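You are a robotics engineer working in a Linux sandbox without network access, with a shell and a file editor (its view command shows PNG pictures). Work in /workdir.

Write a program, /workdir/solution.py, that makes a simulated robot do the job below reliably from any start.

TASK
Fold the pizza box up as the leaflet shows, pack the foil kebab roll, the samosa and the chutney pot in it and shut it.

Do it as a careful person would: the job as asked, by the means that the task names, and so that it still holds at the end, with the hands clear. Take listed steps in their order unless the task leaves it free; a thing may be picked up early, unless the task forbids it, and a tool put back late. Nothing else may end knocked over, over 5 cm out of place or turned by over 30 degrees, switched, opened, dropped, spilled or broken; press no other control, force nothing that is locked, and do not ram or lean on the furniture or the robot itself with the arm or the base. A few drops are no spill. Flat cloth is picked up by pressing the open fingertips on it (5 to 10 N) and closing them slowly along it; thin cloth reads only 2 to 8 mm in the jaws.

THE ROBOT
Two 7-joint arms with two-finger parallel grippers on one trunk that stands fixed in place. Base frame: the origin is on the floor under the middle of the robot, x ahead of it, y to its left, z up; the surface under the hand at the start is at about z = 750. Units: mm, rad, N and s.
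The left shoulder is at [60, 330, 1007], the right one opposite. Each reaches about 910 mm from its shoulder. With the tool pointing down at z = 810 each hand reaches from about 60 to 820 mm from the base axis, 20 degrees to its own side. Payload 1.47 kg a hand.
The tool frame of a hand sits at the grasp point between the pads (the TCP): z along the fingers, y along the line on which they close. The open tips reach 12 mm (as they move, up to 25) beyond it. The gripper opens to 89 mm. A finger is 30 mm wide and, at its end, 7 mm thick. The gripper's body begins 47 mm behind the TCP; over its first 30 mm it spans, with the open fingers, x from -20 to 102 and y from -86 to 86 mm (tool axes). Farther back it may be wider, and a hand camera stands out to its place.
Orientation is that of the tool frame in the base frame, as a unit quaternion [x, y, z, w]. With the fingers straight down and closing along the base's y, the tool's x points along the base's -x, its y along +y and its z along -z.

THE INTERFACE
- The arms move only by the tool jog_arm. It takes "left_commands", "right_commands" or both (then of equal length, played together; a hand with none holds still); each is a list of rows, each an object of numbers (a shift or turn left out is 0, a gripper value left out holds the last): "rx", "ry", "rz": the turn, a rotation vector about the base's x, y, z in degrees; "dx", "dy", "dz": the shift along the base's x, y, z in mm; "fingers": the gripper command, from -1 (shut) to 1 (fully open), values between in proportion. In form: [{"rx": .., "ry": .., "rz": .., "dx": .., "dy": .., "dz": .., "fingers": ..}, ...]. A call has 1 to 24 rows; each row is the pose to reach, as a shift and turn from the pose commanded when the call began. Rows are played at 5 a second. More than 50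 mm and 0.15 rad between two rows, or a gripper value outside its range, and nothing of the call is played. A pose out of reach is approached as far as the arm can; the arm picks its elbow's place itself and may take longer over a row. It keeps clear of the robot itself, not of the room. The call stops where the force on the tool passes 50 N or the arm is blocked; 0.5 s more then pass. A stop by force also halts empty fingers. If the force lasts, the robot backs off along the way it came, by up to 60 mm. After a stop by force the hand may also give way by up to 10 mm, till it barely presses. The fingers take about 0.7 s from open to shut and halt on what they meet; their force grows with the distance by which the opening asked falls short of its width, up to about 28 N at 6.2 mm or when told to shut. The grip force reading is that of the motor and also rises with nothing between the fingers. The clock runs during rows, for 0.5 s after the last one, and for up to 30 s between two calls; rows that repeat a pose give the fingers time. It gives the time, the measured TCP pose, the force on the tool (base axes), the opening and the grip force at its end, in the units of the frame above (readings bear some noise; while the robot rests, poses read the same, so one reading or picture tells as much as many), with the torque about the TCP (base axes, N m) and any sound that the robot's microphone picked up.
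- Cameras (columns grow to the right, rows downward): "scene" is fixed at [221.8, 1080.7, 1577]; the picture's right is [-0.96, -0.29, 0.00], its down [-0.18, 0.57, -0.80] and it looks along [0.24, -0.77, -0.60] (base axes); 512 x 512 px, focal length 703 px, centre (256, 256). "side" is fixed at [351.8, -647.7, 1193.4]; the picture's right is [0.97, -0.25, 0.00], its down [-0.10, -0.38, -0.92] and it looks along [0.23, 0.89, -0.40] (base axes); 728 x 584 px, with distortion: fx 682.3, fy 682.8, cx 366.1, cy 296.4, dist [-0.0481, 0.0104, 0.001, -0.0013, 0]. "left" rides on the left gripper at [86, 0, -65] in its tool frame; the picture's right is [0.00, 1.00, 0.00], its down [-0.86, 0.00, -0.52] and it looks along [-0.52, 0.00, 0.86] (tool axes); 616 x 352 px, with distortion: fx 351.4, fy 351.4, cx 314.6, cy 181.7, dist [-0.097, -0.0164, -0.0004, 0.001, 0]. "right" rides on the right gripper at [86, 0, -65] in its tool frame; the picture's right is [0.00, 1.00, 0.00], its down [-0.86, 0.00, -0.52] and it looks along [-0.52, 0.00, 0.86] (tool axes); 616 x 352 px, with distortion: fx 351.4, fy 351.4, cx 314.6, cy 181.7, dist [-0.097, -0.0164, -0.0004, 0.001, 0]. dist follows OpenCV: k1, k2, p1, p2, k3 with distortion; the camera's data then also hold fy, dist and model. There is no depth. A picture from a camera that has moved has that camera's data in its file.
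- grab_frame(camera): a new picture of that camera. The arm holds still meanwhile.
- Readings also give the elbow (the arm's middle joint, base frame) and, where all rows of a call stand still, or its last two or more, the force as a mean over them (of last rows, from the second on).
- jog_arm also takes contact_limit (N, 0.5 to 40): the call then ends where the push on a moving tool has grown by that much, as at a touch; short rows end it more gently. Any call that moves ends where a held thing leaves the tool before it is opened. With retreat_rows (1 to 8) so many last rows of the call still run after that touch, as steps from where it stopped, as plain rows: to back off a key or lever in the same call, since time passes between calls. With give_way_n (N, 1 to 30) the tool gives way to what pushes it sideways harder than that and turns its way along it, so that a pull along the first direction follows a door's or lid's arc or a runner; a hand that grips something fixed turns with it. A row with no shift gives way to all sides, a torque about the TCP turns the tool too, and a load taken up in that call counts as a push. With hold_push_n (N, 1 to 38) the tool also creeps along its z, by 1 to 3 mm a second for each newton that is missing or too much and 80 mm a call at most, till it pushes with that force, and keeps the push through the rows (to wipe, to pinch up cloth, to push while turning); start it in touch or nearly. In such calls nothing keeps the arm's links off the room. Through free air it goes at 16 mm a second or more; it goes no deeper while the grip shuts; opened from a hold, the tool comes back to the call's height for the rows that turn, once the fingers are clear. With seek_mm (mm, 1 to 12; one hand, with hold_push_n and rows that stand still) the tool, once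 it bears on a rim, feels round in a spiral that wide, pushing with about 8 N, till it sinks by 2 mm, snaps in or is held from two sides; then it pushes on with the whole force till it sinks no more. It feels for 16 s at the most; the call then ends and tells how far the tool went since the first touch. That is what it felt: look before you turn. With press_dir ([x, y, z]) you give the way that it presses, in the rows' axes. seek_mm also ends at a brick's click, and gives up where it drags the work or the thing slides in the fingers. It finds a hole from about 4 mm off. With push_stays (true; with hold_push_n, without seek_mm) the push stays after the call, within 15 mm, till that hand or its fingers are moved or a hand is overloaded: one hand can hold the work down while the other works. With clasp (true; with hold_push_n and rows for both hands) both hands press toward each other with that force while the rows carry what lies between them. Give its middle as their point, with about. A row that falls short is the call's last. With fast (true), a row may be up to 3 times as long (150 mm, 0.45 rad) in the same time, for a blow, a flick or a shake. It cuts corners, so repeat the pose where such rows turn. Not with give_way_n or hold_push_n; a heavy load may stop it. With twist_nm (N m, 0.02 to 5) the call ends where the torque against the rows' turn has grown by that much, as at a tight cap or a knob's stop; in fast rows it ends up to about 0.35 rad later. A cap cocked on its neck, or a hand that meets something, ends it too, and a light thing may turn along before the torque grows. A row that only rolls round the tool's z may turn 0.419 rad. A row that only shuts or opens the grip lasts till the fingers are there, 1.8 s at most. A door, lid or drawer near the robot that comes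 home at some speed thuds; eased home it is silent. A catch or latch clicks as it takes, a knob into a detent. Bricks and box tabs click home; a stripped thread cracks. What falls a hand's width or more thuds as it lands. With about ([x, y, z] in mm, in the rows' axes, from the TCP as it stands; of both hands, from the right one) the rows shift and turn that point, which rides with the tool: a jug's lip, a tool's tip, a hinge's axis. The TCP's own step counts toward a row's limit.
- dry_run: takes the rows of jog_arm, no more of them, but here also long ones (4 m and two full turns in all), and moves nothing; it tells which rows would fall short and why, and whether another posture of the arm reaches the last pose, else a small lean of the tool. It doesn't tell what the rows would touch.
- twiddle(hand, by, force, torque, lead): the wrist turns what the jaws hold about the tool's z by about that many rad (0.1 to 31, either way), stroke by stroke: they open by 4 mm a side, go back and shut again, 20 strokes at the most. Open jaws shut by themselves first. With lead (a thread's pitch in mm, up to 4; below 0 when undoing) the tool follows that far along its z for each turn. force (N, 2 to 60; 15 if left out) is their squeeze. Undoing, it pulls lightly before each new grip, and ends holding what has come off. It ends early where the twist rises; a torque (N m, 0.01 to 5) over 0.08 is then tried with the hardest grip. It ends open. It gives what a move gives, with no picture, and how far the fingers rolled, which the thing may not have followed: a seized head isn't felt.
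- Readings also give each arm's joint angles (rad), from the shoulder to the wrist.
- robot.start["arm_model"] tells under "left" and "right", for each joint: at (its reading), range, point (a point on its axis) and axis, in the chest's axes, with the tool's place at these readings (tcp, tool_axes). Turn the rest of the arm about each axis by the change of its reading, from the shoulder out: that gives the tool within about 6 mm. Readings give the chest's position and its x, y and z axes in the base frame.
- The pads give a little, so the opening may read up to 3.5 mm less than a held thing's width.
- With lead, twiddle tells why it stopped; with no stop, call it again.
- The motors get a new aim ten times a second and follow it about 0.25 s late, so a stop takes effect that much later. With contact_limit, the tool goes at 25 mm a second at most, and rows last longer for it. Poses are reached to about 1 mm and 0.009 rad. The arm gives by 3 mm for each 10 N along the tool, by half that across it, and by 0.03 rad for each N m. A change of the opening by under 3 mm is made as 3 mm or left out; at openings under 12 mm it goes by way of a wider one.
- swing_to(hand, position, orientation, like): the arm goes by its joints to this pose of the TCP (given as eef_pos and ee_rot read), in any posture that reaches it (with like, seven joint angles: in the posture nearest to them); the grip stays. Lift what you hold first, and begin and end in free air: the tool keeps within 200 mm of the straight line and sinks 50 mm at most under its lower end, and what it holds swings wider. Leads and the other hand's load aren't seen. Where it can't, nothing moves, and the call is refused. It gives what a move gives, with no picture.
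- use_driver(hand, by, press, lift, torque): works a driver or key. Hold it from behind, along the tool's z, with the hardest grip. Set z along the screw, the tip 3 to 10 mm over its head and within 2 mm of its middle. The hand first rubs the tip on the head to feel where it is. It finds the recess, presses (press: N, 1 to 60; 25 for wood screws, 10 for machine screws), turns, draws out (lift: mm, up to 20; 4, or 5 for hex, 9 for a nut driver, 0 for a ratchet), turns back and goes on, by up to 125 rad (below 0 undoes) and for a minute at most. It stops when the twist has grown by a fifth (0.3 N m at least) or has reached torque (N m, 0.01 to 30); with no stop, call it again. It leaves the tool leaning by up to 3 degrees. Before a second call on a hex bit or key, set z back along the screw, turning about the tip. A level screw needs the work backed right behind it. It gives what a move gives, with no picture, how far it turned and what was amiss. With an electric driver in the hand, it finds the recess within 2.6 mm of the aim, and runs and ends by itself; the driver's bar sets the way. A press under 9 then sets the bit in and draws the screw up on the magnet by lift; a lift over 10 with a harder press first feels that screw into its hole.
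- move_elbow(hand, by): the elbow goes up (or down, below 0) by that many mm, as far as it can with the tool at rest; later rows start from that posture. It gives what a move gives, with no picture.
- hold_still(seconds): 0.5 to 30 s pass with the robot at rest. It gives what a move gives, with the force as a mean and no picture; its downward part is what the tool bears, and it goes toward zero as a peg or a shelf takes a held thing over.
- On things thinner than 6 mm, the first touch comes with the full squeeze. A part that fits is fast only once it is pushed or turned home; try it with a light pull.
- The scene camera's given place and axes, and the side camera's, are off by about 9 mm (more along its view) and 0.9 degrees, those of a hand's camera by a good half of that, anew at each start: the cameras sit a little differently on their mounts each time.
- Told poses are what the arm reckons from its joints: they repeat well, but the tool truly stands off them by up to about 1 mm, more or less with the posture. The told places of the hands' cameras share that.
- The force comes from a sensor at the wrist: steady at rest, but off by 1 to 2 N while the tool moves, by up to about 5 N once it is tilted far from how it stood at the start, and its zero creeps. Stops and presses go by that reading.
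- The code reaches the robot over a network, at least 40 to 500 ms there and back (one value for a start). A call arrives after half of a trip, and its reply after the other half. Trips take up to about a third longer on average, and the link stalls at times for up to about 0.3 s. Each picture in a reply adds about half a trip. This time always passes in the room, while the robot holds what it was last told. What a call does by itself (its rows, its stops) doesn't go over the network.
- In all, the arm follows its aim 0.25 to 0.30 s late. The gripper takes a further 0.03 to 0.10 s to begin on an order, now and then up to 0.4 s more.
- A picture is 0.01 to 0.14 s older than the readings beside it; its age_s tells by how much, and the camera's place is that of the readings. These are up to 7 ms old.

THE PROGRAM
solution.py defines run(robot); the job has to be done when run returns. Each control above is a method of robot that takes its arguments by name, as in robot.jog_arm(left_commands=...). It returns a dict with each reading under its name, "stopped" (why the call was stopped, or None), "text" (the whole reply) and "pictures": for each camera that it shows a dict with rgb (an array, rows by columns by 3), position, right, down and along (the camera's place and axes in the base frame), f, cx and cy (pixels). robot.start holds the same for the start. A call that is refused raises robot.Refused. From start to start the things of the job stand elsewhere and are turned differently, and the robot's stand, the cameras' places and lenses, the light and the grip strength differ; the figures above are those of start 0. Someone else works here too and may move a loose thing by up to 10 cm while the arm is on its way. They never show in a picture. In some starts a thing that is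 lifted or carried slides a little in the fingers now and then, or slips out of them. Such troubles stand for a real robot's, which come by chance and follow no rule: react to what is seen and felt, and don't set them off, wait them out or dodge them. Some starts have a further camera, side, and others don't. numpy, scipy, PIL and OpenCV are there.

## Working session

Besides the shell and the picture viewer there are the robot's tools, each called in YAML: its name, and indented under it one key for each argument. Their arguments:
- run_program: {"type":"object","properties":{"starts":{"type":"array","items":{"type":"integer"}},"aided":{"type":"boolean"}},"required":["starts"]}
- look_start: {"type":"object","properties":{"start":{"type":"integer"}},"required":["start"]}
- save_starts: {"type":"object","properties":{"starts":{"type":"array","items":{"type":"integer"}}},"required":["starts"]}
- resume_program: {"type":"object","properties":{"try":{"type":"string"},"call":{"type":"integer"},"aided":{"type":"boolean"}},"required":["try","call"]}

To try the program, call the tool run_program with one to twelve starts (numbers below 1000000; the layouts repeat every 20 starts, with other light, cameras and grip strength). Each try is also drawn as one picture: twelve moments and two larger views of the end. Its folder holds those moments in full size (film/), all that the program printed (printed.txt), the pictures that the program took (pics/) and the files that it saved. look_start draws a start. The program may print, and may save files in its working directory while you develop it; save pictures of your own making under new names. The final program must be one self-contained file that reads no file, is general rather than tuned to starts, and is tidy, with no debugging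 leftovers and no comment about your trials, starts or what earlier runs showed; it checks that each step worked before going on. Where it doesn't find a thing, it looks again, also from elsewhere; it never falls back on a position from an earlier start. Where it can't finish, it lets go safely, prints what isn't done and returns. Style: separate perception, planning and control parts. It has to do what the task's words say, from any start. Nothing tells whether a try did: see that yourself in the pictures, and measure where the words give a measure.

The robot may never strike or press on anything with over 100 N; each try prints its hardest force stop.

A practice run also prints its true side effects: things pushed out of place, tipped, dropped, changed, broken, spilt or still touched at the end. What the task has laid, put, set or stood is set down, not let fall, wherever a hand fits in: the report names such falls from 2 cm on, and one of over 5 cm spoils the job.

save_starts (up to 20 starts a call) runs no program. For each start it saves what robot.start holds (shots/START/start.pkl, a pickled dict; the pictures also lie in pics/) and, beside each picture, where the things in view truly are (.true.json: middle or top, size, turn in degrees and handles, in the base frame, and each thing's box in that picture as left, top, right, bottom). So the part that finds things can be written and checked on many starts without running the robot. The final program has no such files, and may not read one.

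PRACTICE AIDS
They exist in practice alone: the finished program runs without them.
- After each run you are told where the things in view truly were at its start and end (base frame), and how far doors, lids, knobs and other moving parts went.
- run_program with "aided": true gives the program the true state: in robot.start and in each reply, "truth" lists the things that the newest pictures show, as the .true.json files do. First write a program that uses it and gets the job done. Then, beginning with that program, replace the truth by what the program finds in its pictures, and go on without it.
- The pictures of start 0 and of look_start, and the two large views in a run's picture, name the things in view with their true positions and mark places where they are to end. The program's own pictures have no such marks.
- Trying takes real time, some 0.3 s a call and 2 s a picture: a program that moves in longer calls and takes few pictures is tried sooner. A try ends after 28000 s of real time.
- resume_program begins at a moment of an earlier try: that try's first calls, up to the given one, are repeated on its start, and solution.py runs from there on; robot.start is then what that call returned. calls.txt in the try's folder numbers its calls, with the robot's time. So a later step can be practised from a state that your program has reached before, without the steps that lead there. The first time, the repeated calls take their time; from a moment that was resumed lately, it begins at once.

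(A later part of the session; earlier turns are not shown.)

```bash
cd /workdir && cat src/30_perception.py src/35_table.py; cat dev_load.py
```

```text
# ======================================================================================
# Perception
# ======================================================================================
# Colours are log ratios, (R/B, G*G/(R*B)), taken against the table's white: shade drops out.

CARD_COLOUR = vec(0.44, 0.11)


def log_colour(rgb):
    r, g, b = np.log(np.asarray(rgb, np.float32) + 1).transpose(2, 0, 1)
    return np.dstack([r - b, 2 * g - r - b])


def white_of(pictures):
    """The table's colour in a camera: the common colour that has the card's beside it."""
    bin_size, half = 0.01, 100
    rgb = np.vstack([cv2.GaussianBlur(picture["rgb"], (0, 0), 1.5) for picture in pictures])
    colours = log_colour(rgb)[rgb.max(2) > 60]
    edges = (np.arange(-half, half + 2) - 0.5) * bin_size
    counts = ndimage.gaussian_filter(np.histogram2d(*colours.T, bins=(edges, edges))[0], 2)
    paired = counts * ndimage.shift(ndimage.maximum_filter(counts, 5), -CARD_COLOUR / bin_size, order=1)
    return (np.array(np.unravel_index(paired.argmax(), paired.shape)) - half) * bin_size


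def sample(image, pixels, outside="constant"):
    """An image's values at (column, row) places."""
    flat = pixels.reshape(-1, 2)
    values = ndimage.map_coordinates(image, [flat[:, 1], flat[:, 0]], output=np.float32, order=1, mode=outside)
    return values.reshape(pixels.shape[:-1])


@dataclass
class Camera:
    """A hand camera: its white, and how far it sits off its told place (3 in mm, 3 in degrees)."""
    white: np.ndarray
    offset: np.ndarray = field(default_factory=lambda: np.zeros(6))


class View:
    """One picture, freed of lens distortion and sorted into card, not card and unseen."""

    MARGIN = (32, 16)

    def __init__(self, picture, camera, gap, other_arm):
        self.camera = camera
        self.told = vec(*picture["position"]), np.column_stack([picture[k] for k in ("right", "down", "along")])
        self.focal = vec(picture["f"], picture.get("fy", picture["f"]))
        self.centre = vec(picture["cx"], picture["cy"]) + self.MARGIN
        height, width = picture["rgb"].shape[:2]
        self.shape = height + 2 * self.MARGIN[1], width + 2 * self.MARGIN[0]
        maps = cv2.initUndistortRectifyMap(
            self.matrix(self.centre - self.MARGIN), vec(*picture.get("dist", np.zeros(5))), None,
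            self.matrix(self.centre), self.shape[::-1], cv2.CV_32FC1)
        rgb = cv2.remap(np.float32(picture["rgb"]), *maps, cv2.INTER_LINEAR, borderMode=cv2.BORDER_REPLICATE)
        framed = (maps[0] > 1) & (maps[0] < width - 2) & (maps[1] > 1) & (maps[1] < height - 2)
        self.seen = np.float32(framed & ~self.robot_mask(gap, other_arm))
        self.light = np.log(rgb.mean(2) + 1)
        self.colour = log_colour(cv2.GaussianBlur(rgb, (0, 0), 0.7)) - np.float32(camera.white)
        self.warmth = rgb[..., 0] - rgb[..., 2] * np.float32(np.exp(camera.white[0]))
        warm, green = self.colour.transpose(2, 0, 1)
        share = warm / CARD_COLOUR[0]
        off_hue = np.abs(cv2.GaussianBlur(green - share * CARD_COLOUR[1], (0, 0), 1.0))
        self.card = np.float32(np.clip(share, 0, 1) * np.clip((0.2 - off_hue) / 0.08, 0, 1)
                               * np.clip((2.2 - share) / 0.4, 0, 1) * (rgb.max(2) > 22))
        self.evidence = (2 * self.card - 1) * self.seen

    def matrix(self, centre):
        return np.array([[self.focal[0], 0, centre[0]], [0, self.focal[1], centre[1]], [0, 0, 1]])

    def place(self, offset=None):
        offset = self.camera.offset if offset is None else offset
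        position, axes = self.told
        return position + axes @ offset[:3], axes @ Rotation.from_rotvec(offset[3:], degrees=True).as_matrix()

    def project(self, points, offset=None):
        position, axes = self.place(offset)
        local = (points - position) @ axes
        return self.centre + self.focal * local[..., :2] / np.maximum(local[..., 2:], 5)

    def paint(self, outlines):
        """A mask of the pixels that polygons in space cover."""
        mask = np.zeros(self.shape, np.uint8)
        for outline in outlines:
            cv2.fillPoly(mask, [np.int32(np.round(self.project(outline) * 8))], 1, shift=3)
        return mask

    def robot_mask(self, gap, other_arm):
        """The pixels taken by the hand's own fingers and by the other arm, given as spheres."""
        mask = np.zeros(self.shape, np.uint8)
        position, axes = self.told
        tool = axes @ CAMERA_AXES.T
        for block in finger_blocks(gap, grow=3.5):
            pixels = self.project(position + (block - CAMERA_PLACE) @ tool.T)
            cv2.fillConvexPoly(mask, cv2.convexHull(np.int32(pixels)), 1)
        for *centre, radius in other_arm:
            ball = centre + radius * BALL
            if ((ball - position) @ axes[:, 2]).min() > 20:
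                cv2.fillConvexPoly(mask, cv2.convexHull(np.int32(self.project(ball))), 1)
        return mask > 0

    def silhouette(self, box):
        outlines = []
        for name, (axes, shift) in box.frames().items():
            rim = PANELS[name].outline @ axes.T + shift
            outlines += [rim + axes[:, 2] * CARD / 2, rim - axes[:, 2] * CARD / 2]
        return self.paint(outlines)

    def match(self, box):
        """Card pixels less other pixels within the box's silhouette."""
        return float((self.evidence * self.silhouette(box)).sum())

    def edges(self, box, span):
        """Look across the box's silhouette, span pixels either way, for where the card ends."""
        covered = np.float32(self.silhouette(box))
        found = []
        for index, (name, (axes, shift)) in enumerate(box.frames().items()):
            panel = PANELS[name]
            faces = np.stack([panel.rim + UP * CARD / 2, panel.rim - UP * CARD / 2])
            pixels = self.project(faces @ axes.T + shift)
            tangents = self.project((faces[0] + np.cross(UP, panel.rim_normals)) @ axes.T + shift) - pixels[0]
            across = tangents[:, ::-1] * [1, -1] / (np.linalg.norm(tangents, axis=1)[:, None] + 1e-9)
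            for normals in (across, -across):
                outer = ((pixels * normals).sum(2).argmax(0), np.arange(len(normals)))
                probes = pixels[outer][:, None] + normals[:, None] * vec(-4, -2, 1.5, 3, 5)[:, None]
                cover = sample(covered, probes)
                keep = (cover[:, :2].min(1) > 0.5) & (cover[:, 2:].max(1) < 0.5)
                keep &= sample(self.seen, probes).min(1) > 0.9
                found.append(np.column_stack([np.full(len(keep), index), faces[outer], pixels[outer], normals])[keep])
        found = np.vstack(found)
        pixels, normals = found[:, 4:6], found[:, 6:]
        steps = np.arange(-span - 4, span + 4.1, 0.5)
        lines = pixels[:, None] + normals[:, None] * steps[:, None]
        kernel = np.r_[np.ones(7), 0, -np.ones(7)] / 7
        fall = ndimage.correlate1d(sample(self.card, lines), kernel)
        fall *= ndimage.minimum_filter1d(sample(self.seen, lines), len(kernel)) > 0.9
        best = (fall * (1 - 0.3 * np.abs(steps) / span))[:, 8:-8].argmax(1) + 8
        rows = np.arange(len(best))
        warmth = sample(self.warmth, lines)[rows[:, None], best[:, None] + np.arange(-8, 8)]
        high, low = warmth[:, :3].mean(1), warmth[:, -3:].mean(1)
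        share = ((warmth[:, 3:-3] - low[:, None]) / np.maximum(high - low, 1)[:, None]).sum(1)
        fine = np.clip((share - 5.5) * 0.5, -2, 2)
        return Edges(found[:, 0].astype(int), found[:, 1:4], normals,
                     (pixels * normals).sum(1) + steps[best] + fine, fall[rows, best] > 0.45)


@dataclass
class Edges:
    """Silhouette points: their panel and flat place, and where along its normal each was seen."""
    panel: np.ndarray
    flat: np.ndarray
    normal: np.ndarray
    seen_at: np.ndarray
    found: np.ndarray

    def misses(self, view, frames, offset=None):
        axes, shifts = (np.array(part)[self.panel] for part in zip(*frames.values()))
        pixels = view.project(np.einsum("nij,nj->ni", axes, self.flat) + shifts, offset)
        return (pixels * self.normal).sum(1) - self.seen_at


def fit_box(views, box, creases=(), calibrate=False, spans=(12, 8, 5, 3)):
    """Fit the box's place and the named creases, and at wish the cameras' offsets, to the views.

    Gives the box and the share of its silhouette that lies on an edge of card.
    """
    cameras = list({id(view.camera): view.camera for view in views}.values()) if calibrate else []
    prior = np.r_[box.x, box.y, box.yaw, [box.fold(name) for name in creases], np.zeros(6 * len(cameras))]
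    spread = np.r_[10, 10, 3, [1.5] * len(creases), [2, 2, 2, 0.2, 0.2, 0.2] * len(cameras)]

    def unpack(values):
        for camera, offset in zip(cameras, values[3 + len(creases):].reshape(-1, 6)):
            camera.offset = offset
        return Box(*values[:3], {**box.folds, **dict(zip(creases, values[3:]))})

    def misses(values):
        frames = unpack(values).frames()
        return np.concatenate([e.misses(view, frames) for e, view in zip(edges, views)])

    values = prior.copy()
    for span in spans:
        edges = [view.edges(unpack(values), span) for view in views]
        found = np.concatenate([e.found for e in edges])
        for scale in (span / 2, span / 3, span / 4):
            miss = misses(values)
            slopes = np.column_stack([(misses(values + step) - miss) / 0.01 for step in 0.01 * np.eye(len(values))])
            weighted = slopes.T * found / (1 + (miss / scale) ** 2) ** 2
            values = values - np.linalg.solve(weighted @ slopes + np.diag(spread ** -2.0),
                                              weighted @ miss + (values - prior) / spread ** 2)
    on_edge = found & (np.abs(misses(values)) < 1.5)
    return unpack(values), on_edge.sum() / max(len(on_edge), 40)


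def read_fold(views, box, name):
    """The crease's angle that suits the views best; among like ones, the nearest to the box's own."""
    angles = box.fold(name) + np.arange(-150, 60, 6)
    angles = angles[angles > (-70 if "ear" in name else -4)]
    matches = np.array([sum(view.match(box.folded({name: angle})) for view in views) for angle in angles])
    return float(angles[np.argmax(matches - 6 * np.abs(angles - box.fold(name)))])


class Chart:
    """A grid over the table, rows along x and columns along y."""

    def __init__(self, low, high, cell):
        self.low, self.cell = vec(*low), cell
        self.xy = np.dstack(np.meshgrid(*(np.arange(a, b, cell) for a, b in zip(low, high)), indexing="ij"))
        self.shape = self.xy.shape[:2]

    def points(self, height):
        return np.dstack([self.xy, np.full(self.shape, TABLE + height)])

    def of(self, view, image, height=0.0):
        """An image of a view, laid out on the level plane at this height."""
        pixels = np.float32(view.project(self.points(height)))
        return cv2.remap(image, pixels[..., 0], pixels[..., 1], cv2.INTER_LINEAR)

    def read(self, values, points):
        return sample(values, (points[..., 1::-1] - self.low[::-1]) / self.cell, "nearest")


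def search_box(views, box):
    """The place, anywhere before the robot, at which the box's shape covers most card."""
    cell, reach, layer = 6, 66, 20
    chart = Chart((-250, -850), (1300, 900), cell)
    shape = np.vstack(list(replace(box, x=0, y=0, yaw=0).points("face").values())) - UP * TABLE
    levels = np.round(shape[:, 2] / layer).astype(int)
    evidence = {}
    for level in set(levels):
        count = sum(chart.of(view, view.seen, level * layer) for view in views)
        evidence[level] = sum(chart.of(view, view.evidence, level * layer) for view in views) / np.maximum(count, 1)
    best, most = box, -np.inf
    for yaw in box.yaw + np.arange(-60, 61, 3):
        cells = np.clip(np.round((shape @ turn(UP, yaw).T)[:, :2] / cell).astype(int) + reach, 0, 2 * reach)
        score = 0
        for level, layer_evidence in evidence.items():
            stamp = np.zeros((2 * reach + 1,) * 2, np.float32)
            np.add.at(stamp, tuple(cells[levels == level].T), 1)
            score = score + cv2.matchTemplate(layer_evidence, stamp, cv2.TM_CCORR)
        if score.max() > most:
            row, column = np.unravel_index(score.argmax(), score.shape)
            x, y = chart.xy[row + reach, column + reach]
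            best, most = replace(box, x=x, y=y, yaw=yaw), score.max()
    return best


def median_of(layers):
    """The median over charts of several views, in which NaN stands for unseen."""
    return np.ma.median(np.ma.masked_invalid(layers), axis=0).filled(0)


def ramp(values, low, high):
    return np.clip((values - low) / (high - low), 0, 1)


def detail(image, fine, coarse):
    return cv2.GaussianBlur(image, (0, 0), fine) - cv2.GaussianBlur(image, (0, 0), coarse)


class Table:
    """Where the table ends toward the robot, and where things stand on it."""

    def __init__(self, views, box, foods):
        self.chart = chart = Chart((150, -600), (950, 800), 2.5)
        clear = [view.seen * (cv2.dilate(view.silhouette(box), np.ones((13, 13))) == 0) for view in views]
        unseen = np.where([chart.of(view, mask) > 0.99 for view, mask in zip(views, clear)], 0, np.nan)

        def layers(images):
            return np.array([chart.of(view, np.float32(image)) for view, image in zip(views, images)]) + unseen

        warm, green = (median_of(layers([view.colour[..., k] for view in views])) for k in (0, 1))
        tint = cv2.GaussianBlur(np.hypot(warm, green), (0, 0), 1)
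        self.edge = self.near_edge(np.where(np.isnan(unseen).all(0), 0, np.where(tint < 0.05, 1, -1)))
        # What stands up from the table lies elsewhere on its plane in each view; its veins do not.
        patterns = layers([detail(view.light, 1, 4) for view in views])
        parallax = cv2.GaussianBlur(median_of(np.abs(patterns - median_of(patterns))), (0, 0), 2.5)
        taken = ((tint > 0.22) | (parallax > 0.016)) & (chart.xy[..., 0] > self.edge + 20)
        taken = ndimage.binary_opening(taken, iterations=2)
        for food in foods:
            taken &= np.linalg.norm(chart.xy[..., None, :] - food.spine()[:, :2], axis=-1).min(-1) > 55
        self.to_clutter = np.float32(ndimage.distance_transform_edt(~taken) * chart.cell)
        for food in foods:
            taken |= inside(food.outline(), chart.xy)
        self.to_things = np.float32(ndimage.distance_transform_edt(~taken) * chart.cell)

    def near_edge(self, bare):
        """The x at which bare table sets in."""
        share = bare.sum(1) / np.maximum(np.abs(bare).sum(1), 40)
        rise = ndimage.correlate1d(share, np.r_[-np.ones(10), np.ones(10)], mode="nearest")
        return float(self.chart.xy[rise[:len(rise) // 2].argmax(), 0, 0])


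def foil_look(chart, view, height):
    light = chart.of(view, view.light, height)
    crinkle = cv2.GaussianBlur(np.abs(detail(light, 1 / chart.cell, 4 / chart.cell)), (0, 0), 2.5 / chart.cell)
    tint = np.linalg.norm(cv2.GaussianBlur(chart.of(view, view.colour, height), (0, 0), 2 / chart.cell), axis=2)
    return ramp(crinkle, 0.015, 0.05) * ramp(tint, 0.26, 0.16)


def pastry_look(chart, view, height):
    warm, green = chart.of(view, view.colour, height).transpose(2, 0, 1)
    return ramp(warm, 0.66, 0.84) * ramp(green, 0.1, 0.2)


def pot_look(chart, view, height):
    warm, green = chart.of(view, view.colour, height).transpose(2, 0, 1)
    return ramp(green - 0.5 * np.abs(warm), 0.06, 0.13) * ramp(warm, -0.15, -0.05)


def rounded(corners, radius):
    """The outline of a polygon grown by a radius."""
    rim = np.array([corner + radius * vec(cos(a), sin(a), 0) for corner in corners for a in range(0, 360, 15)])
    return rim[cv2.convexHull(np.float32(rim[:, :2]), returnPoints=False)[:, 0]]


@dataclass
class Kind:
    """A sort of food. It is gripped along its own y, where it has the given width."""
    name: str
    outline: np.ndarray
    width: float
    period: float       # the turn after which it looks the same
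    grip_step: float    # the turn between two ways to grip it
    look: object
    look_height: float
    squeeze: float
    berth: tuple        # its place in the box


FOOD_HEIGHT = 29.0
KINDS = (
    Kind("foil kebab roll", rounded(block((-44, 44), (-9, 9), [0]), 9), 36, 180, 180, foil_look, 24, 3.0, (38, 20)),
    Kind("samosa", rounded(block((-22, 22), [-12.7], [0]).tolist() + [(0, 25.4, 0)], 5.5), 49, 120, 60,
         pastry_look, 14, 3.0, (-35, 45)),
    Kind("chutney pot", rounded([(0, 0, 0)], 25.5), 51, 15, 30, pot_look, 26, 5.0, (-35, -25)),
)


@dataclass
class Food:
    kind: Kind
    centre: np.ndarray
    yaw: float
    score: float = 1.0

    def outline(self):
        return self.centre + self.kind.outline @ turn(UP, self.yaw).T

    def cloud(self):
        rim = along_outline(self.outline(), 6)[0]
        return np.vstack([rim, (rim + self.centre) / 2]) + UP * FOOD_HEIGHT

    def spine(self):
        half = max(0, np.ptp(self.kind.outline[:, 0]) - self.kind.width) / 2
        return self.centre + np.outer([-half, 0, half], turn(UP, self.yaw)[:, 0])


def find_food(kind, views, low, high, cell):
    """The place between two corners that looks most like the food, with bare surroundings."""
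    margin = 76
    chart = Chart(np.subtract(low, margin), np.add(high, margin), cell)
    seen = [chart.of(view, cv2.erode(view.seen, np.ones((5, 5))), kind.look_height) for view in views]
    look = sum(kind.look(chart, view, kind.look_height) * mask for view, mask in zip(views, seen))
    look = np.float32(look / np.maximum(sum(seen), 1))
    reach = int(margin / cell) - 1
    best = Food(kind, vec(0, 0, TABLE), 0, -1)
    for yaw in np.arange(0, kind.period, 15 if kind.period <= 15 else 1.5 * cell):
        body = np.zeros((2 * reach + 1,) * 2, np.uint8)
        corners = (kind.outline @ turn(UP, yaw).T)[:, 1::-1] / cell + reach
        cv2.fillConvexPoly(body, np.int32(np.round(corners * 8)), 1, shift=3)
        away = ndimage.distance_transform_edt(body == 0) * cell
        ring = (away > 2) & (away < 14)
        score = cv2.matchTemplate(look, np.float32(body / body.sum() - ring / ring.sum()), cv2.TM_CCORR)
        if score.max() > best.score:
            row, column = np.unravel_index(score.argmax(), score.shape)
            best = Food(kind, vec(*chart.xy[row + reach, column + reach], TABLE), float(yaw), float(score.max()))
    return best

import glob,pickle,numpy as np
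np.set_printoptions(precision=2,suppress=True,linewidth=170)
for f in sorted(glob.glob('/workdir/src/*.py')): exec(compile(open(f).read(),f,'exec'))
START=pickle.load(open('/workdir/shots/0/start.pkl','rb'))
ARMS={h:Arm(h,START) for h in HANDS}
import cv2
def overlay(v,box,scale=1):
    im=np.clip(np.exp(v.light)[...,None]*np.dstack([np.exp(-v.colour[...,0]/2-v.colour[...,1]/6),np.exp(v.colour[...,1]/3),np.exp(v.colour[...,0]/2-v.colour[...,1]/6)])*1.25,0,255)
    im=(im*(0.6+0.4*v.seen[...,None])).astype(np.uint8); im[...,0]=np.where(v.seen<.5,np.minimum(255,im[...,0].astype(int)+60),im[...,0])
    im=cv2.resize(im,None,fx=scale,fy=scale,interpolation=cv2.INTER_CUBIC)
    if box is not None:
        e=v.edges(box,3); fr=box.frames(); m=e.misses(v,fr)
        A,S=(np.array(p)[e.panel] for p in zip(*fr.values())); px=v.project(np.einsum('nij,nj->ni',A,e.flat)+S)
        for p,f,d in zip(px,e.found,m): cv2.circle(im,tuple(np.int32(((p+.5)*scale-.5)*8)),8,(0,200,0) if f and abs(d)<1.5 else (0,0,255),-1,cv2.LINE_AA,3)
    return im
def grid(ims,cols,path):
    h,w=max(i.shape[0] for i in ims),max(i.shape[1] for i in ims)
    ims=[cv2.copyMakeBorder(i if i.ndim==3 else cv2.cvtColor(i,cv2.COLOR_GRAY2BGR),0,h-i.shape[0],0,w-i.shape[1],0) for i in ims]; ims+= [ims[0]*0]*(-len(ims)%cols)
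    cv2.imwrite(path,np.vstack([np.hstack(ims[k:k+cols]) for k in range(0,len(ims),cols)]))
def survey_views(i,run='052'):
    L=pickle.load(open(f'/workdir/runs/{run}_start{i}/log.pkl','rb'))
    cams={h:Camera(white_of([s['pic'] for s in L if s['hand']==h])) for h in HANDS}
    return cams,[View(s['pic'],cams[s['hand']],s['reading'][s['hand']+'_finger_gap'],ARMS[OTHER[s['hand']]].spheres(vec(*s['reading'][OTHER[s['hand']]+'_joint angles']))) for s in L]
def true_box(T):
    """least squares pose from the truth's panel middles"""
    t=T['pizza box']; b=Box(*t['centre'][:2],t['yaw'])
    return b
def load(run):
    D=pickle.load(open(glob.glob(f'/workdir/runs/{run}/dev.pkl')[0],'rb'))
    for s in D['shots']: s['shot'][1]['rgb']=cv2.imdecode(s['shot'][1]['rgb'],1)
    cams={h:Camera(*c) for h,c in D['cams'].items()}
    return D['shots'],cams
def mkview(s,cams): h,p,g,a=s['shot']; return View(p,cams[h],g,a)
```

```bash
cd /workdir && ls runs | tail -12; grep -n "STEP shut" -A 14 runs/059_start0/log.txt | cut -c1-260; grep -n "STEP shut" -A 12 runs/059_start1/log.txt | cut -c1-260
```

```text
054_start5
055_start0
056_start0
057_start0
057_start1
057_start14
058_start0
058_start14
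059_start0
059_start1
059_start14
059_start5
573:STEP shut the lid call 539 cpu 23
574-  # 540 1051.0 jog_ r [428.    2.2 939.6] F[0.5 0.1 0. ] g0.0/23.0 [[464.0, 29.0, 751.0] 0.0 ls=90 rs=90 lfe=90 rfe=90 lbe=87 rbe=90 fw=90 wt=93 iw=86 bw=28 l=-1 lf=100 llw=46 rlw=50]
575-  # 541 1056.6 swin r [ 330.1 -270.  1080. ] F[0.8 0.2 0.2] g0.0/23.0 [[464.0, 29.0, 751.0] 0.0 ls=90 rs=90 lfe=90 rfe=90 lbe=87 rbe=90 fw=90 wt=93 iw=86 bw=28 l=-1 lf=100 llw=46 rlw=50]
576-  # 542 1059.5 swin l [ 610.8  288.6 1013.3] F[ 0.3 -0.4 -0.6] g0.0/22.8 [[464.0, 29.0, 751.0] 0.0 ls=90 rs=90 lfe=90 rfe=90 lbe=87 rbe=90 fw=90 wt=93 iw=86 bw=28 l=-1 lf=100 llw=46 rlw=50]
577-  # 543 REFUSED swing_to was refused: it found no way there; nothing moved
578-SETBACK swing_to was refused: it found no way there; nothing moved line [1825, 1708, 1739, 1103, 1082, 992, 1777, 989] ['logged', 'shut_lid', 'swing_lid_over', 'bring', 'swing', 'act', 'call', 'call']
579-  # 544 1062.5 swin l [ 330.6  330.  1080.1] F[ 0.4 -0.4 -0.4] g0.0/22.7 [[464.0, 29.0, 751.0] 0.0 ls=90 rs=90 lfe=90 rfe=90 lbe=87 rbe=90 fw=90 wt=93 iw=86 bw=28 l=-1 lf=100 llw=46 rlw=50]
580-  # 545 1063.6 jog_ l [ 330.3  330.  1079.8] F[ 0.3 -0.5 -0.3] g0.0/22.1 r [ 330.  -269.8 1079.9] F[0.7 0.4 0. ] g0.0/22.7 [[464.0, 29.0, 751.0] 0.0 ls=90 rs=90 lfe=90 rfe=90 lbe=87 rbe=90 fw=90 wt=93 iw=86 bw=28 l=-1 lf=100 llw=46 rlw=50]
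581-  # 546 1066.4 swin l [ 310.4  230.4 1120.5] F[ 0.3 -0.4 -0.2] g0.0/22.6 [[464.0, 29.0, 751.0] 0.0 ls=90 rs=90 lfe=90 rfe=90 lbe=87 rbe=90 fw=90 wt=93 iw=86 bw=28 l=-1 lf=100 llw=46 rlw=50]
582-  # 547 1069.2 swin r [ 310.  -190.1 1120.1] F[0.9 0.5 0.2] g0.0/22.8 [[464.0, 29.0, 751.0] 0.0 ls=90 rs=90 lfe=90 rfe=90 lbe=87 rbe=90 fw=90 wt=93 iw=86 bw=28 l=-1 lf=100 llw=46 rlw=50]
583-  # 550 1073.8 swin l [ 640.8  200.  1090.9] F[ 0.7 -0.7 -0.6] g0.0/22.8 [[464.0, 29.0, 751.0] 0.0 ls=90 rs=90 lfe=90 rfe=90 lbe=87 rbe=90 fw=90 wt=93 iw=86 bw=28 l=-1 lf=100 llw=46 rlw=50]
584-  # 551 1077.2 swin r [ 640.1 -109.7 1090.5] F[0.8 0.6 0.9] g0.0/22.3 [[464.0, 29.0, 751.0] 0.0 ls=90 rs=90 lfe=90 rfe=90 lbe=87 rbe=90 fw=90 wt=93 iw=86 bw=28 l=-1 lf=100 llw=46 rlw=50]
585-  # 554 1080.8 swin l [ 520.   329.6 1090.8] F[ 0.2 -0.5 -0.4] g0.0/22.9 [[464.0, 29.0, 751.0] 0.0 ls=90 rs=90 lfe=90 rfe=90 lbe=87 rbe=90 fw=90 wt=93 iw=86 bw=28 l=-1 lf=100 llw=46 rlw=50]
586-  # 555 1083.2 swin r [ 519.8 -230.4 1089.8] F[ 0.7  0.3 -0.3] g0.0/22.4 [[464.0, 29.0, 751.0] 0.0 ls=90 rs=90 lfe=90 rfe=90 lbe=87 rbe=90 fw=90 wt=93 iw=86 bw=28 l=-1 lf=100 llw=46 rlw=50]
587-FIT 71 q=0.98 err -0.7 -1.4 0.0 rlw=51/49.8 lf=98/100.2 llw=48/45.9 bw=27/27.6 l=-0/-0.9
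549:STEP shut the lid call 515 cpu 21
550-  # 516 892.8 jog_ l [333.7 -59.1 940.5] F[ 0.3 -0.4  0.4] g0.0/20.6 [[369.0, -39.0, 751.0] 12.0 ls=90 rs=90 lfe=90 rfe=90 lbe=84 rbe=87 fw=90 wt=93 iw=86 bw=25 l=-1 lf=99 llw=45 rlw=50]
551-  # 517 897.6 swin l [ 329.9  330.4 1080.4] F[ 0.7 -0.5  0.5] g0.0/19.9 [[369.0, -39.0, 751.0] 12.0 ls=90 rs=90 lfe=90 rfe=90 lbe=84 rbe=87 fw=90 wt=93 iw=86 bw=25 l=-1 lf=99 llw=45 rlw=50]
552-  # 518 899.8 swin l [ 481.3  241.7 1014.5] F[ 0.4 -0.5  0.2] g0.0/19.8 [[369.0, -39.0, 751.0] 12.0 ls=90 rs=90 lfe=90 rfe=90 lbe=84 rbe=87 fw=90 wt=93 iw=86 bw=25 l=-1 lf=99 llw=45 rlw=50]
553-  # 519 REFUSED swing_to was refused: it found no way there; nothing moved
554-SETBACK swing_to was refused: it found no way there; nothing moved line [1825, 1708, 1739, 1103, 1082, 992, 1777, 989] ['logged', 'shut_lid', 'swing_lid_over', 'bring', 'swing', 'act', 'call', 'call']
555-  # 520 902.0 swin l [ 330.1  329.8 1079.7] F[ 0.  -0.8  0. ] g0.0/20.2 [[369.0, -39.0, 751.0] 12.0 ls=90 rs=90 lfe=90 rfe=90 lbe=84 rbe=87 fw=90 wt=93 iw=86 bw=25 l=-1 lf=99 llw=45 rlw=50]
556-  # 521 902.9 jog_ l [ 330.2  329.8 1079.8] F[ 0.  -0.7  0.3] g0.0/20.7 r [ 330.4 -269.9 1079.8] F[-0.2 -0.2  0. ] g0.0/20.7 [[369.0, -39.0, 751.0] 12.0 ls=90 rs=90 lfe=90 rfe=90 lbe=84 rbe=87 fw=90 wt=93 iw=86 bw=25 l=-1 lf=99 llw=45 rlw=50]
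557-  # 522 905.5 swin l [ 310.4  229.6 1120.2] F[ 0.3 -0.4  0.4] g0.0/20.4 [[369.0, -39.0, 751.0] 12.0 ls=90 rs=90 lfe=90 rfe=90 lbe=84 rbe=87 fw=90 wt=93 iw=86 bw=25 l=-1 lf=99 llw=45 rlw=50]
558-  # 523 908.0 swin r [ 309.9 -190.  1120. ] F[ 0.2  0.3 -0.2] g0.0/20.5 [[369.0, -39.0, 751.0] 12.0 ls=90 rs=90 lfe=90 rfe=90 lbe=84 rbe=87 fw=90 wt=93 iw=86 bw=25 l=-1 lf=99 llw=45 rlw=50]
559-  # 526 912.0 swin l [ 640.   199.9 1090.2] F[-0.1 -0.4  0.8] g0.0/20.8 [[369.0, -39.0, 751.0] 12.0 ls=90 rs=90 lfe=90 rfe=90 lbe=84 rbe=87 fw=90 wt=93 iw=86 bw=25 l=-1 lf=99 llw=45 rlw=50]
560-  # 527 915.3 swin r [ 640.4 -109.5 1090. ] F[ 0.4  0.2 -0.4] g0.0/19.8 [[369.0, -39.0, 751.0] 12.0 ls=90 rs=90 lfe=90 rfe=90 lbe=84 rbe=87 fw=90 wt=93 iw=86 bw=25 l=-1 lf=99 llw=45 rlw=50]
561-  # 530 918.2 swin l [ 519.5  329.6 1089.9] F[ 0.3 -0.3  0.3] g0.0/20.5 [[369.0, -39.0, 751.0] 12.0 ls=90 rs=90 lfe=90 rfe=90 lbe=84 rbe=87 fw=90 wt=93 iw=86 bw=25 l=-1 lf=99 llw=45 rlw=50]
```

```bash
cd /workdir && ls runs/050_start0 | head; grep -n "" runs/050_start0/printed.txt | cut -c1-240 | head -50; tail -20 runs/050_start0/calls.txt | cut -c1-200; ls *.py
```

```text
calls.txt
film
film.png
log.pkl
pics
printed.txt
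solution.py
trace.pkl
1:box [454.0, 39.0, 751.0] -1.0 t0 bw=26 fw=90 iw=88 lbe=86 llw=48 l=-1 lf=100 rlw=49 wt=91
2:foil kebab roll left t 685.5 [634.7 176.3 779.4] F [ 0.1 -0.5  0.3] gap 55.5 
3:39 38.7 0.0 [ 0.5 -0.4  0.1]
4:36 36.0 0.4 [ 0.6 -0.4  0.3]
5:33 32.7 2.2 [ 0.5 -0.3  0.8]
6:weight [ 0.   0.  -0.9] 32.7 1.3 {'name': 'foil kebab roll', 'centre': [634.0, 176.0, 829.0], 'size': [105.0, 36.0, 28.0], 'yaw': -101.0, 'tilt': 0, 'foot_top_z': [815.0, 843.0]}
7:down left t 701.7 [492.3  69.5 783.1] F [ 0.3 -0.5 -0.9] gap 32.7 
8:box [454.0, 39.0, 751.0] -1.0 t0 bw=26 fw=90 iw=88 lbe=86 ls=89 rbe=86 rlw=49 rs=90 wt=91
9:(26, 0, 128) box [454.0, 39.0, 751.0] -1.0 t0 bw=26 lbe=86 llw=48 ls=89 l=-1 lf=100 rbe=86 rlw=49 rs=90 | (array([ 0.3, -0.6, -0.4]), array([0.4, 0.3, 0.1])) (array([ 0.2, -0.1,  0.3]), array([ 0.3, -0.3, -0.3]))
10:(26, 0, 100) box [454.0, 39.0, 751.0] -1.0 t0 bw=24 lbe=86 llw=68 ls=89 l=-1 lf=100 rbe=86 rlw=72 rs=90 | (array([-1.2, -0.1, -0.3]), array([-1.9,  1.3,  0.5])) (array([ 0.5,  0.3, -0. ]), array([ 2.5, -0.6,  0. ]))
11:(26, 0, 85.5) box [454.0, 39.0, 752.0] -1.0 t0 bw=24 lbe=86 llw=88 ls=89 l=-1 lf=100 rbe=86 rlw=94 rs=90 | (array([-2.6, -0.3,  0.5]), array([-3.6, -0.3,  1.3])) (array([1.4, 0.6, 0.9]), array([ 4.8,  0.6, -0.2]))
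12:(38, 0, 85.5) box [454.0, 39.0, 751.0] -1.0 t0 bw=35 lbe=86 llw=89 ls=89 l=-1 lf=100 rbe=86 rlw=94 rs=90 | (array([-2.6, -0.1, -0.8]), array([-3.6, -0.4,  0.1])) (array([0.6, 0.5, 0.3]), array([ 4.1, -0. , -0.6]))
13:(50, 0, 85.5) box [455.0, 38.0, 752.0] -1.0 t0 bw=45 lbe=86 llw=90 ls=89 l=2 lf=100 rbe=87 rlw=94 rs=90 | (array([-2.5, -0.5, -1.1]), array([-3.5,  0.6, -0.8])) (array([0.8, 0.5, 0.3]), array([ 3.9, -0.8, -0.6]))
14:(62, 0, 85.5) box [455.0, 37.0, 752.0] 0.0 t0 bw=55 lbe=87 llw=91 ls=89 l=3 lf=100 rbe=88 rlw=93 rs=90 wt=91 | (array([-1.9, -0. , -1. ]), array([-3.4,  0.7, -0.9])) (array([1.1, 1.3, 0.7]), array([ 3.7, -0.5, -0.4]))
15:(72, 3, 85.5) box [455.0, 36.0, 752.0] 0.0 t0 bw=65 iw=88 lbe=88 llw=91 ls=89 l=6 lf=100 rbe=88 rlw=93 rs=90 wt=91 | (array([-1.9, -1.2, -0.9]), array([-2.9,  0.8, -0.2])) (array([0.9, 0.4, 0.8]), array([ 3.4, -0.2, -0.4]))
16:(80, 8, 85.5) box [455.0, 36.0, 751.0] 0.0 t0 bw=74 iw=88 lbe=88 llw=91 ls=89 l=10 lf=100 rbe=89 rlw=93 rs=90 wt=91 | (array([-1.6, -0.2, -0.6]), array([-3.2,  1.1,  0.5])) (array([1.3, 1. , 0.9]), array([3.6, 0. , 0.7]))
17:(85, 14, 85.5) box [455.0, 36.0, 751.0] 0.0 t0 bw=82 iw=88 lbe=89 llw=90 ls=89 l=12 lf=100 rbe=89 rlw=94 rs=90 wt=91 | (array([-1.7,  0. ,  0.1]), array([-3.6,  0.5,  1.8])) (array([0.9, 0.8, 1.4]), array([ 4.3, -0.2,  1.5]))
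18:(88, 22, 85.5) box [455.0, 36.0, 751.0] 0.0 t0 bw=89 iw=88 lbe=90 llw=90 ls=89 l=14 lf=100 rbe=90 rlw=94 rs=90 wt=91 | (array([-1.6, -0.4,  0.5]), array([-2.6,  1.4,  0.9])) (array([1.1, 0.4, 2. ]), array([ 3.6, -1.3,  1.8]))
19:(89, 32, 85.5) box [455.0, 36.0, 751.0] 0.0 t0 bw=90 iw=88 lbe=90 llw=90 ls=89 l=23 lf=100 rbe=90 rlw=94 rs=90 wt=91 | (array([-1.2, -0.1,  0.3]), array([-3.2,  1.5,  1.2])) (array([1.5, 0.8, 1.4]), array([ 3.5, -1.1,  0.7]))
20:(89, 42, 85.5) box [455.0, 36.0, 751.0] 0.0 t0 fw=90 iw=88 lbe=90 llw=90 ls=89 l=34 lf=100 rbe=90 rlw=94 rs=90 wt=91 | (array([-1.4, -0.9, -0.1]), array([-3.1,  0.9,  0.2])) (array([1.3, 1. , 1.2]), array([3.7, 0.4, 0.7]))
21:(89, 52, 85.5) box [455.0, 36.0, 751.0] 0.0 t0 fw=90 iw=88 lbe=90 llw=90 ls=89 l=44 lf=100 rbe=90 rlw=94 rs=90 wt=91 | (array([-1.5, -0.4, -0.2]), array([-3.5,  0.4,  0.8])) (array([1.2, 0.7, 1.5]), array([ 3.9, -0.7,  0.7]))
22:(89, 62, 85.5) box [455.0, 36.0, 751.0] 0.0 t0 fw=90 iw=88 lbe=90 llw=90 ls=89 l=54 lf=100 rbe=90 rlw=94 rs=90 wt=91 | (array([-0.9, -0.8, -0.2]), array([-3.3,  1.1,  0.8])) (array([1.1, 1.1, 0.9]), array([ 4.3, -1.1,  0.6]))
23:(89, 72, 85.5) box [455.0, 36.0, 751.0] 0.0 t0 fw=90 iw=88 lbe=90 llw=90 ls=89 l=64 lf=100 rbe=90 rlw=94 rs=90 wt=91 | (array([-1.3, -0.7, -0.1]), array([-3.4,  0.3,  0.9])) (array([1.4, 0.9, 1.1]), array([ 3.2, -0.1,  0.3]))
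394 720.0 s swing_to
395 722.9 s jog_arm
396 723.2 s grab_frame
397 725.8 s jog_arm
398 727.4 s jog_arm
399 729.0 s jog_arm
400 729.4 s grab_frame
401 731.1 s jog_arm
402 732.5 s jog_arm
403 734.0 s jog_arm
404 735.5 s jog_arm
405 736.9 s jog_arm
406 738.4 s jog_arm
407 739.7 s jog_arm
408 740.9 s jog_arm
409 742.2 s jog_arm
410 743.5 s jog_arm
411 744.8 s jog_arm
412 746.0 s jog_arm
413 746.4 s grab_frame
build.py
dev_base.py
dev_flap.py
dev_load.py
dev_tail.py
e1.py
ed.py
exp.py
exp_028.py
exp_043.py
kin.py
mont.py
plan20.py
solution.py
t.py
t2.py
t3.py
t4.py
t5.py
t6.py
util.py
```

```bash
cd /workdir && tail -50 runs/050_start0/solution.py | cut -c1-220; grep -n "def hop" -A 16 runs/050_start0/solution.py | cut -c1-220
```

```text
    a,t=np.radians(a),np.radians(a+b)
    return np.array([0,96.5+52.7*np.cos(a)+s*np.cos(t)-d*np.sin(t),1.5+52.7*np.sin(a)+s*np.sin(t)+d*np.cos(t)])
def clasp(g,c,B,a0,near='right',s=140,d=22,lean=12,xs=86.5):
    far='left' if near=='right' else 'right'; H={near:-1,far:1}
    M={h:B@blade((sx,0,0),lean) for h,sx in H.items()}
    def at(h,a,b,x,dz=0): return (tcp(c+B@(lidpt(a,b,s,d)+[H[h]*x,0,dz]),M[h],0,a=-15),M[h])
    def rep(tag):
        print(tag,angles(g),'|',*[(B.T@(g.pose(h)[0]-g.cmd[h][0]),B.T@g.force(h)) for h in H])
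    def go(way,step=15):
        pl={h:g.rows(h,[at(h,*w) for w in way],step) for h in H}
        if len({len(v) for v in pl.values()})>1: print('len',[len(v) for v in pl.values()])
        g.play(pl,keep=True); rep(way[-1])
    return at,go,rep
def pusher(g,h,c,B,lean=30,k=22):
    M=B@blade((0,1,0),lean); u=np.array([0,np.sin(np.radians(lean)),np.cos(np.radians(lean))])
    def at(a,b,back=0):
        q=lidpt(a,b,184.5,-1.5)-k*u if a+b<90-lean else lidpt(a,b,184.5-k,-1.5)
        return (tcp(c+B@(q+[0,back,0]),M,0,a=-15),M)
    def go(way,step=20):
        g.move(h,*[at(*w) for w in way],step=step); print(way[-1],angles(g),B.T@g.force(h),B.T@g.force('right' if h=='left' else 'left'))
    return at,go
def run(robot):
    g=Rig(robot)
    try:
        c,B=look(g); B=rot('z',-.7); g.shot('left'); T=g.truth(g.seen); T['foil kebab roll']={'centre':[635,176,764]}
        for name,h,head,w,lean,spot in (('foil kebab roll','left',79,36,0,(38,30)),):
            t=T[name]; p=np.array(t['centre'],float); d=rot('z',head)[:,0]
            M=blade(d); ax=d*np.sign(d[1]); M=rot(ax,-lean)@M
            tip=lambda p,z:tcp(np.r_[p[:2],750+z],M,w)
            hop(g,h,tip(p,190),M); g.grip(h,cmdf(w+20)); g.move(h,(tip(p,70),M))
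            g.last=robot.hold_still(seconds=3); f0=g.force(h)
            g.move(h,(tip(p,5+lean*.6),M),step=15); g.show(h,name)
            for k in (3,0,-3):
                g.grip(h,cmdf(w+k)); print(w+k,g.last[h+'_finger_gap'],g.last[h+'_gripper_force'],g.force(h))
            g.move(h,(tip(p,70),M),step=15); g.last=robot.hold_still(seconds=3); print('weight',g.force(h)-f0,g.last[h+'_finger_gap'],g.last[h+'_gripper_force'],g.truth().get(name))
            q=c+[*spot,0]
            g.move(h,(tip(p,135),M)); M=blade(B[:,1]); g.move(h,(tip(q,135),M),step=30); g.move(h,(tip(q,9+lean*.6),M),step=15); g.show(h,'down')
            g.grip(h,cmdf(w+12)); g.move(h,(tip(q,170),M),step=20)
        c,B=look(g); B=rot('z',-.7)
        at,go,rep=clasp(g,c,B,26)
        g.grip('left',-1); hop(g,'left',at('left',26,0,128,60)[0],at('left',26,0,128)[1])
        p,M=at('right',26,0,128,60); g.grip('right',-1)
        hop(g,'right',(330,100,950),M); g.move('right',(p,M))
        g.shot('side')
        go([(26,0,128)]); go([(26,0,100)],8); go([(26,0,85.5)],4); g.shot('side')
        for a,b in ((38,0),(50,0),(62,0),(72,3),(80,8),(85,14),(88,22),(89,32),(89,42),(89,52),(89,62),(89,72)):
            go([(a,b,85.5)])
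            if np.linalg.norm(boxpose(g)[0]-c)>35: break
        g.shot('side')
    finally: g.save()
139:def hop(g,h,p,M,j3=.6):
140-    q=posture(g,h,np.array(p,float),M,j3); t=g.last['t']; g.swing(h,p,M,like=list(map(float,q)))
141-    d=abs(q-g.last[h+'_joint angles']).max()
142-    if d>.15: print('hop off',q,g.last[h+'_joint angles'])
143-MODEL.update({h:Chain(m) for h,m in {'left': {'at': [1.02224, -0.61296, -0.56269, 2.13157, -0.31137, 1.54758, -2.58867], 'range': [[-3.05433, 3.05433], [-2.02458, 2.05949], [-3.05433, 3.05433], [-0.05236, 3.15905], [
144-UP=np.array([0,0,1.])
145-def heading(h,M):
146-    a=np.degrees(np.arctan2(M[1,0]-M[0,1]*-1,M[0,0]-M[1,1])) if False else np.degrees(np.arctan2(M[1,0]+M[0,1],M[0,0]-M[1,1]))
147-    lo=135 if h=='left' else -135
148-    return (a-lo)%360+lo
149-def transit(g,h,p,M,z=None,grip=None):
150-    p0,M0=g.cmd[h]; p=np.array(p,float); z=z or max(min(p0[2],900),p[2],870)
151-    a,b=heading(h,M0),heading(h,M); T0=rot('z',-a)@M0; T1=rot('z',-b)@M
152-    rv=R.from_matrix(T1@T0.T).as_rotvec(); u=np.r_[p0[:2],z]; v=np.r_[p[:2],z]
153-    n=int(max(1,np.ceil(abs(b-a)/7+np.linalg.norm(rv)/.3),np.ceil(np.linalg.norm(u-v)/45)))
154-    way=[(u,M0)]+[(u+(v-u)*k,rot('z',a+(b-a)*k)@R.from_rotvec(rv*k).as_matrix()@T0,grip) for k in np.arange(1,n+1)/n]+[(p,M)]
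155-    g.play({h:g.rows(h,way,48,.148)})
```

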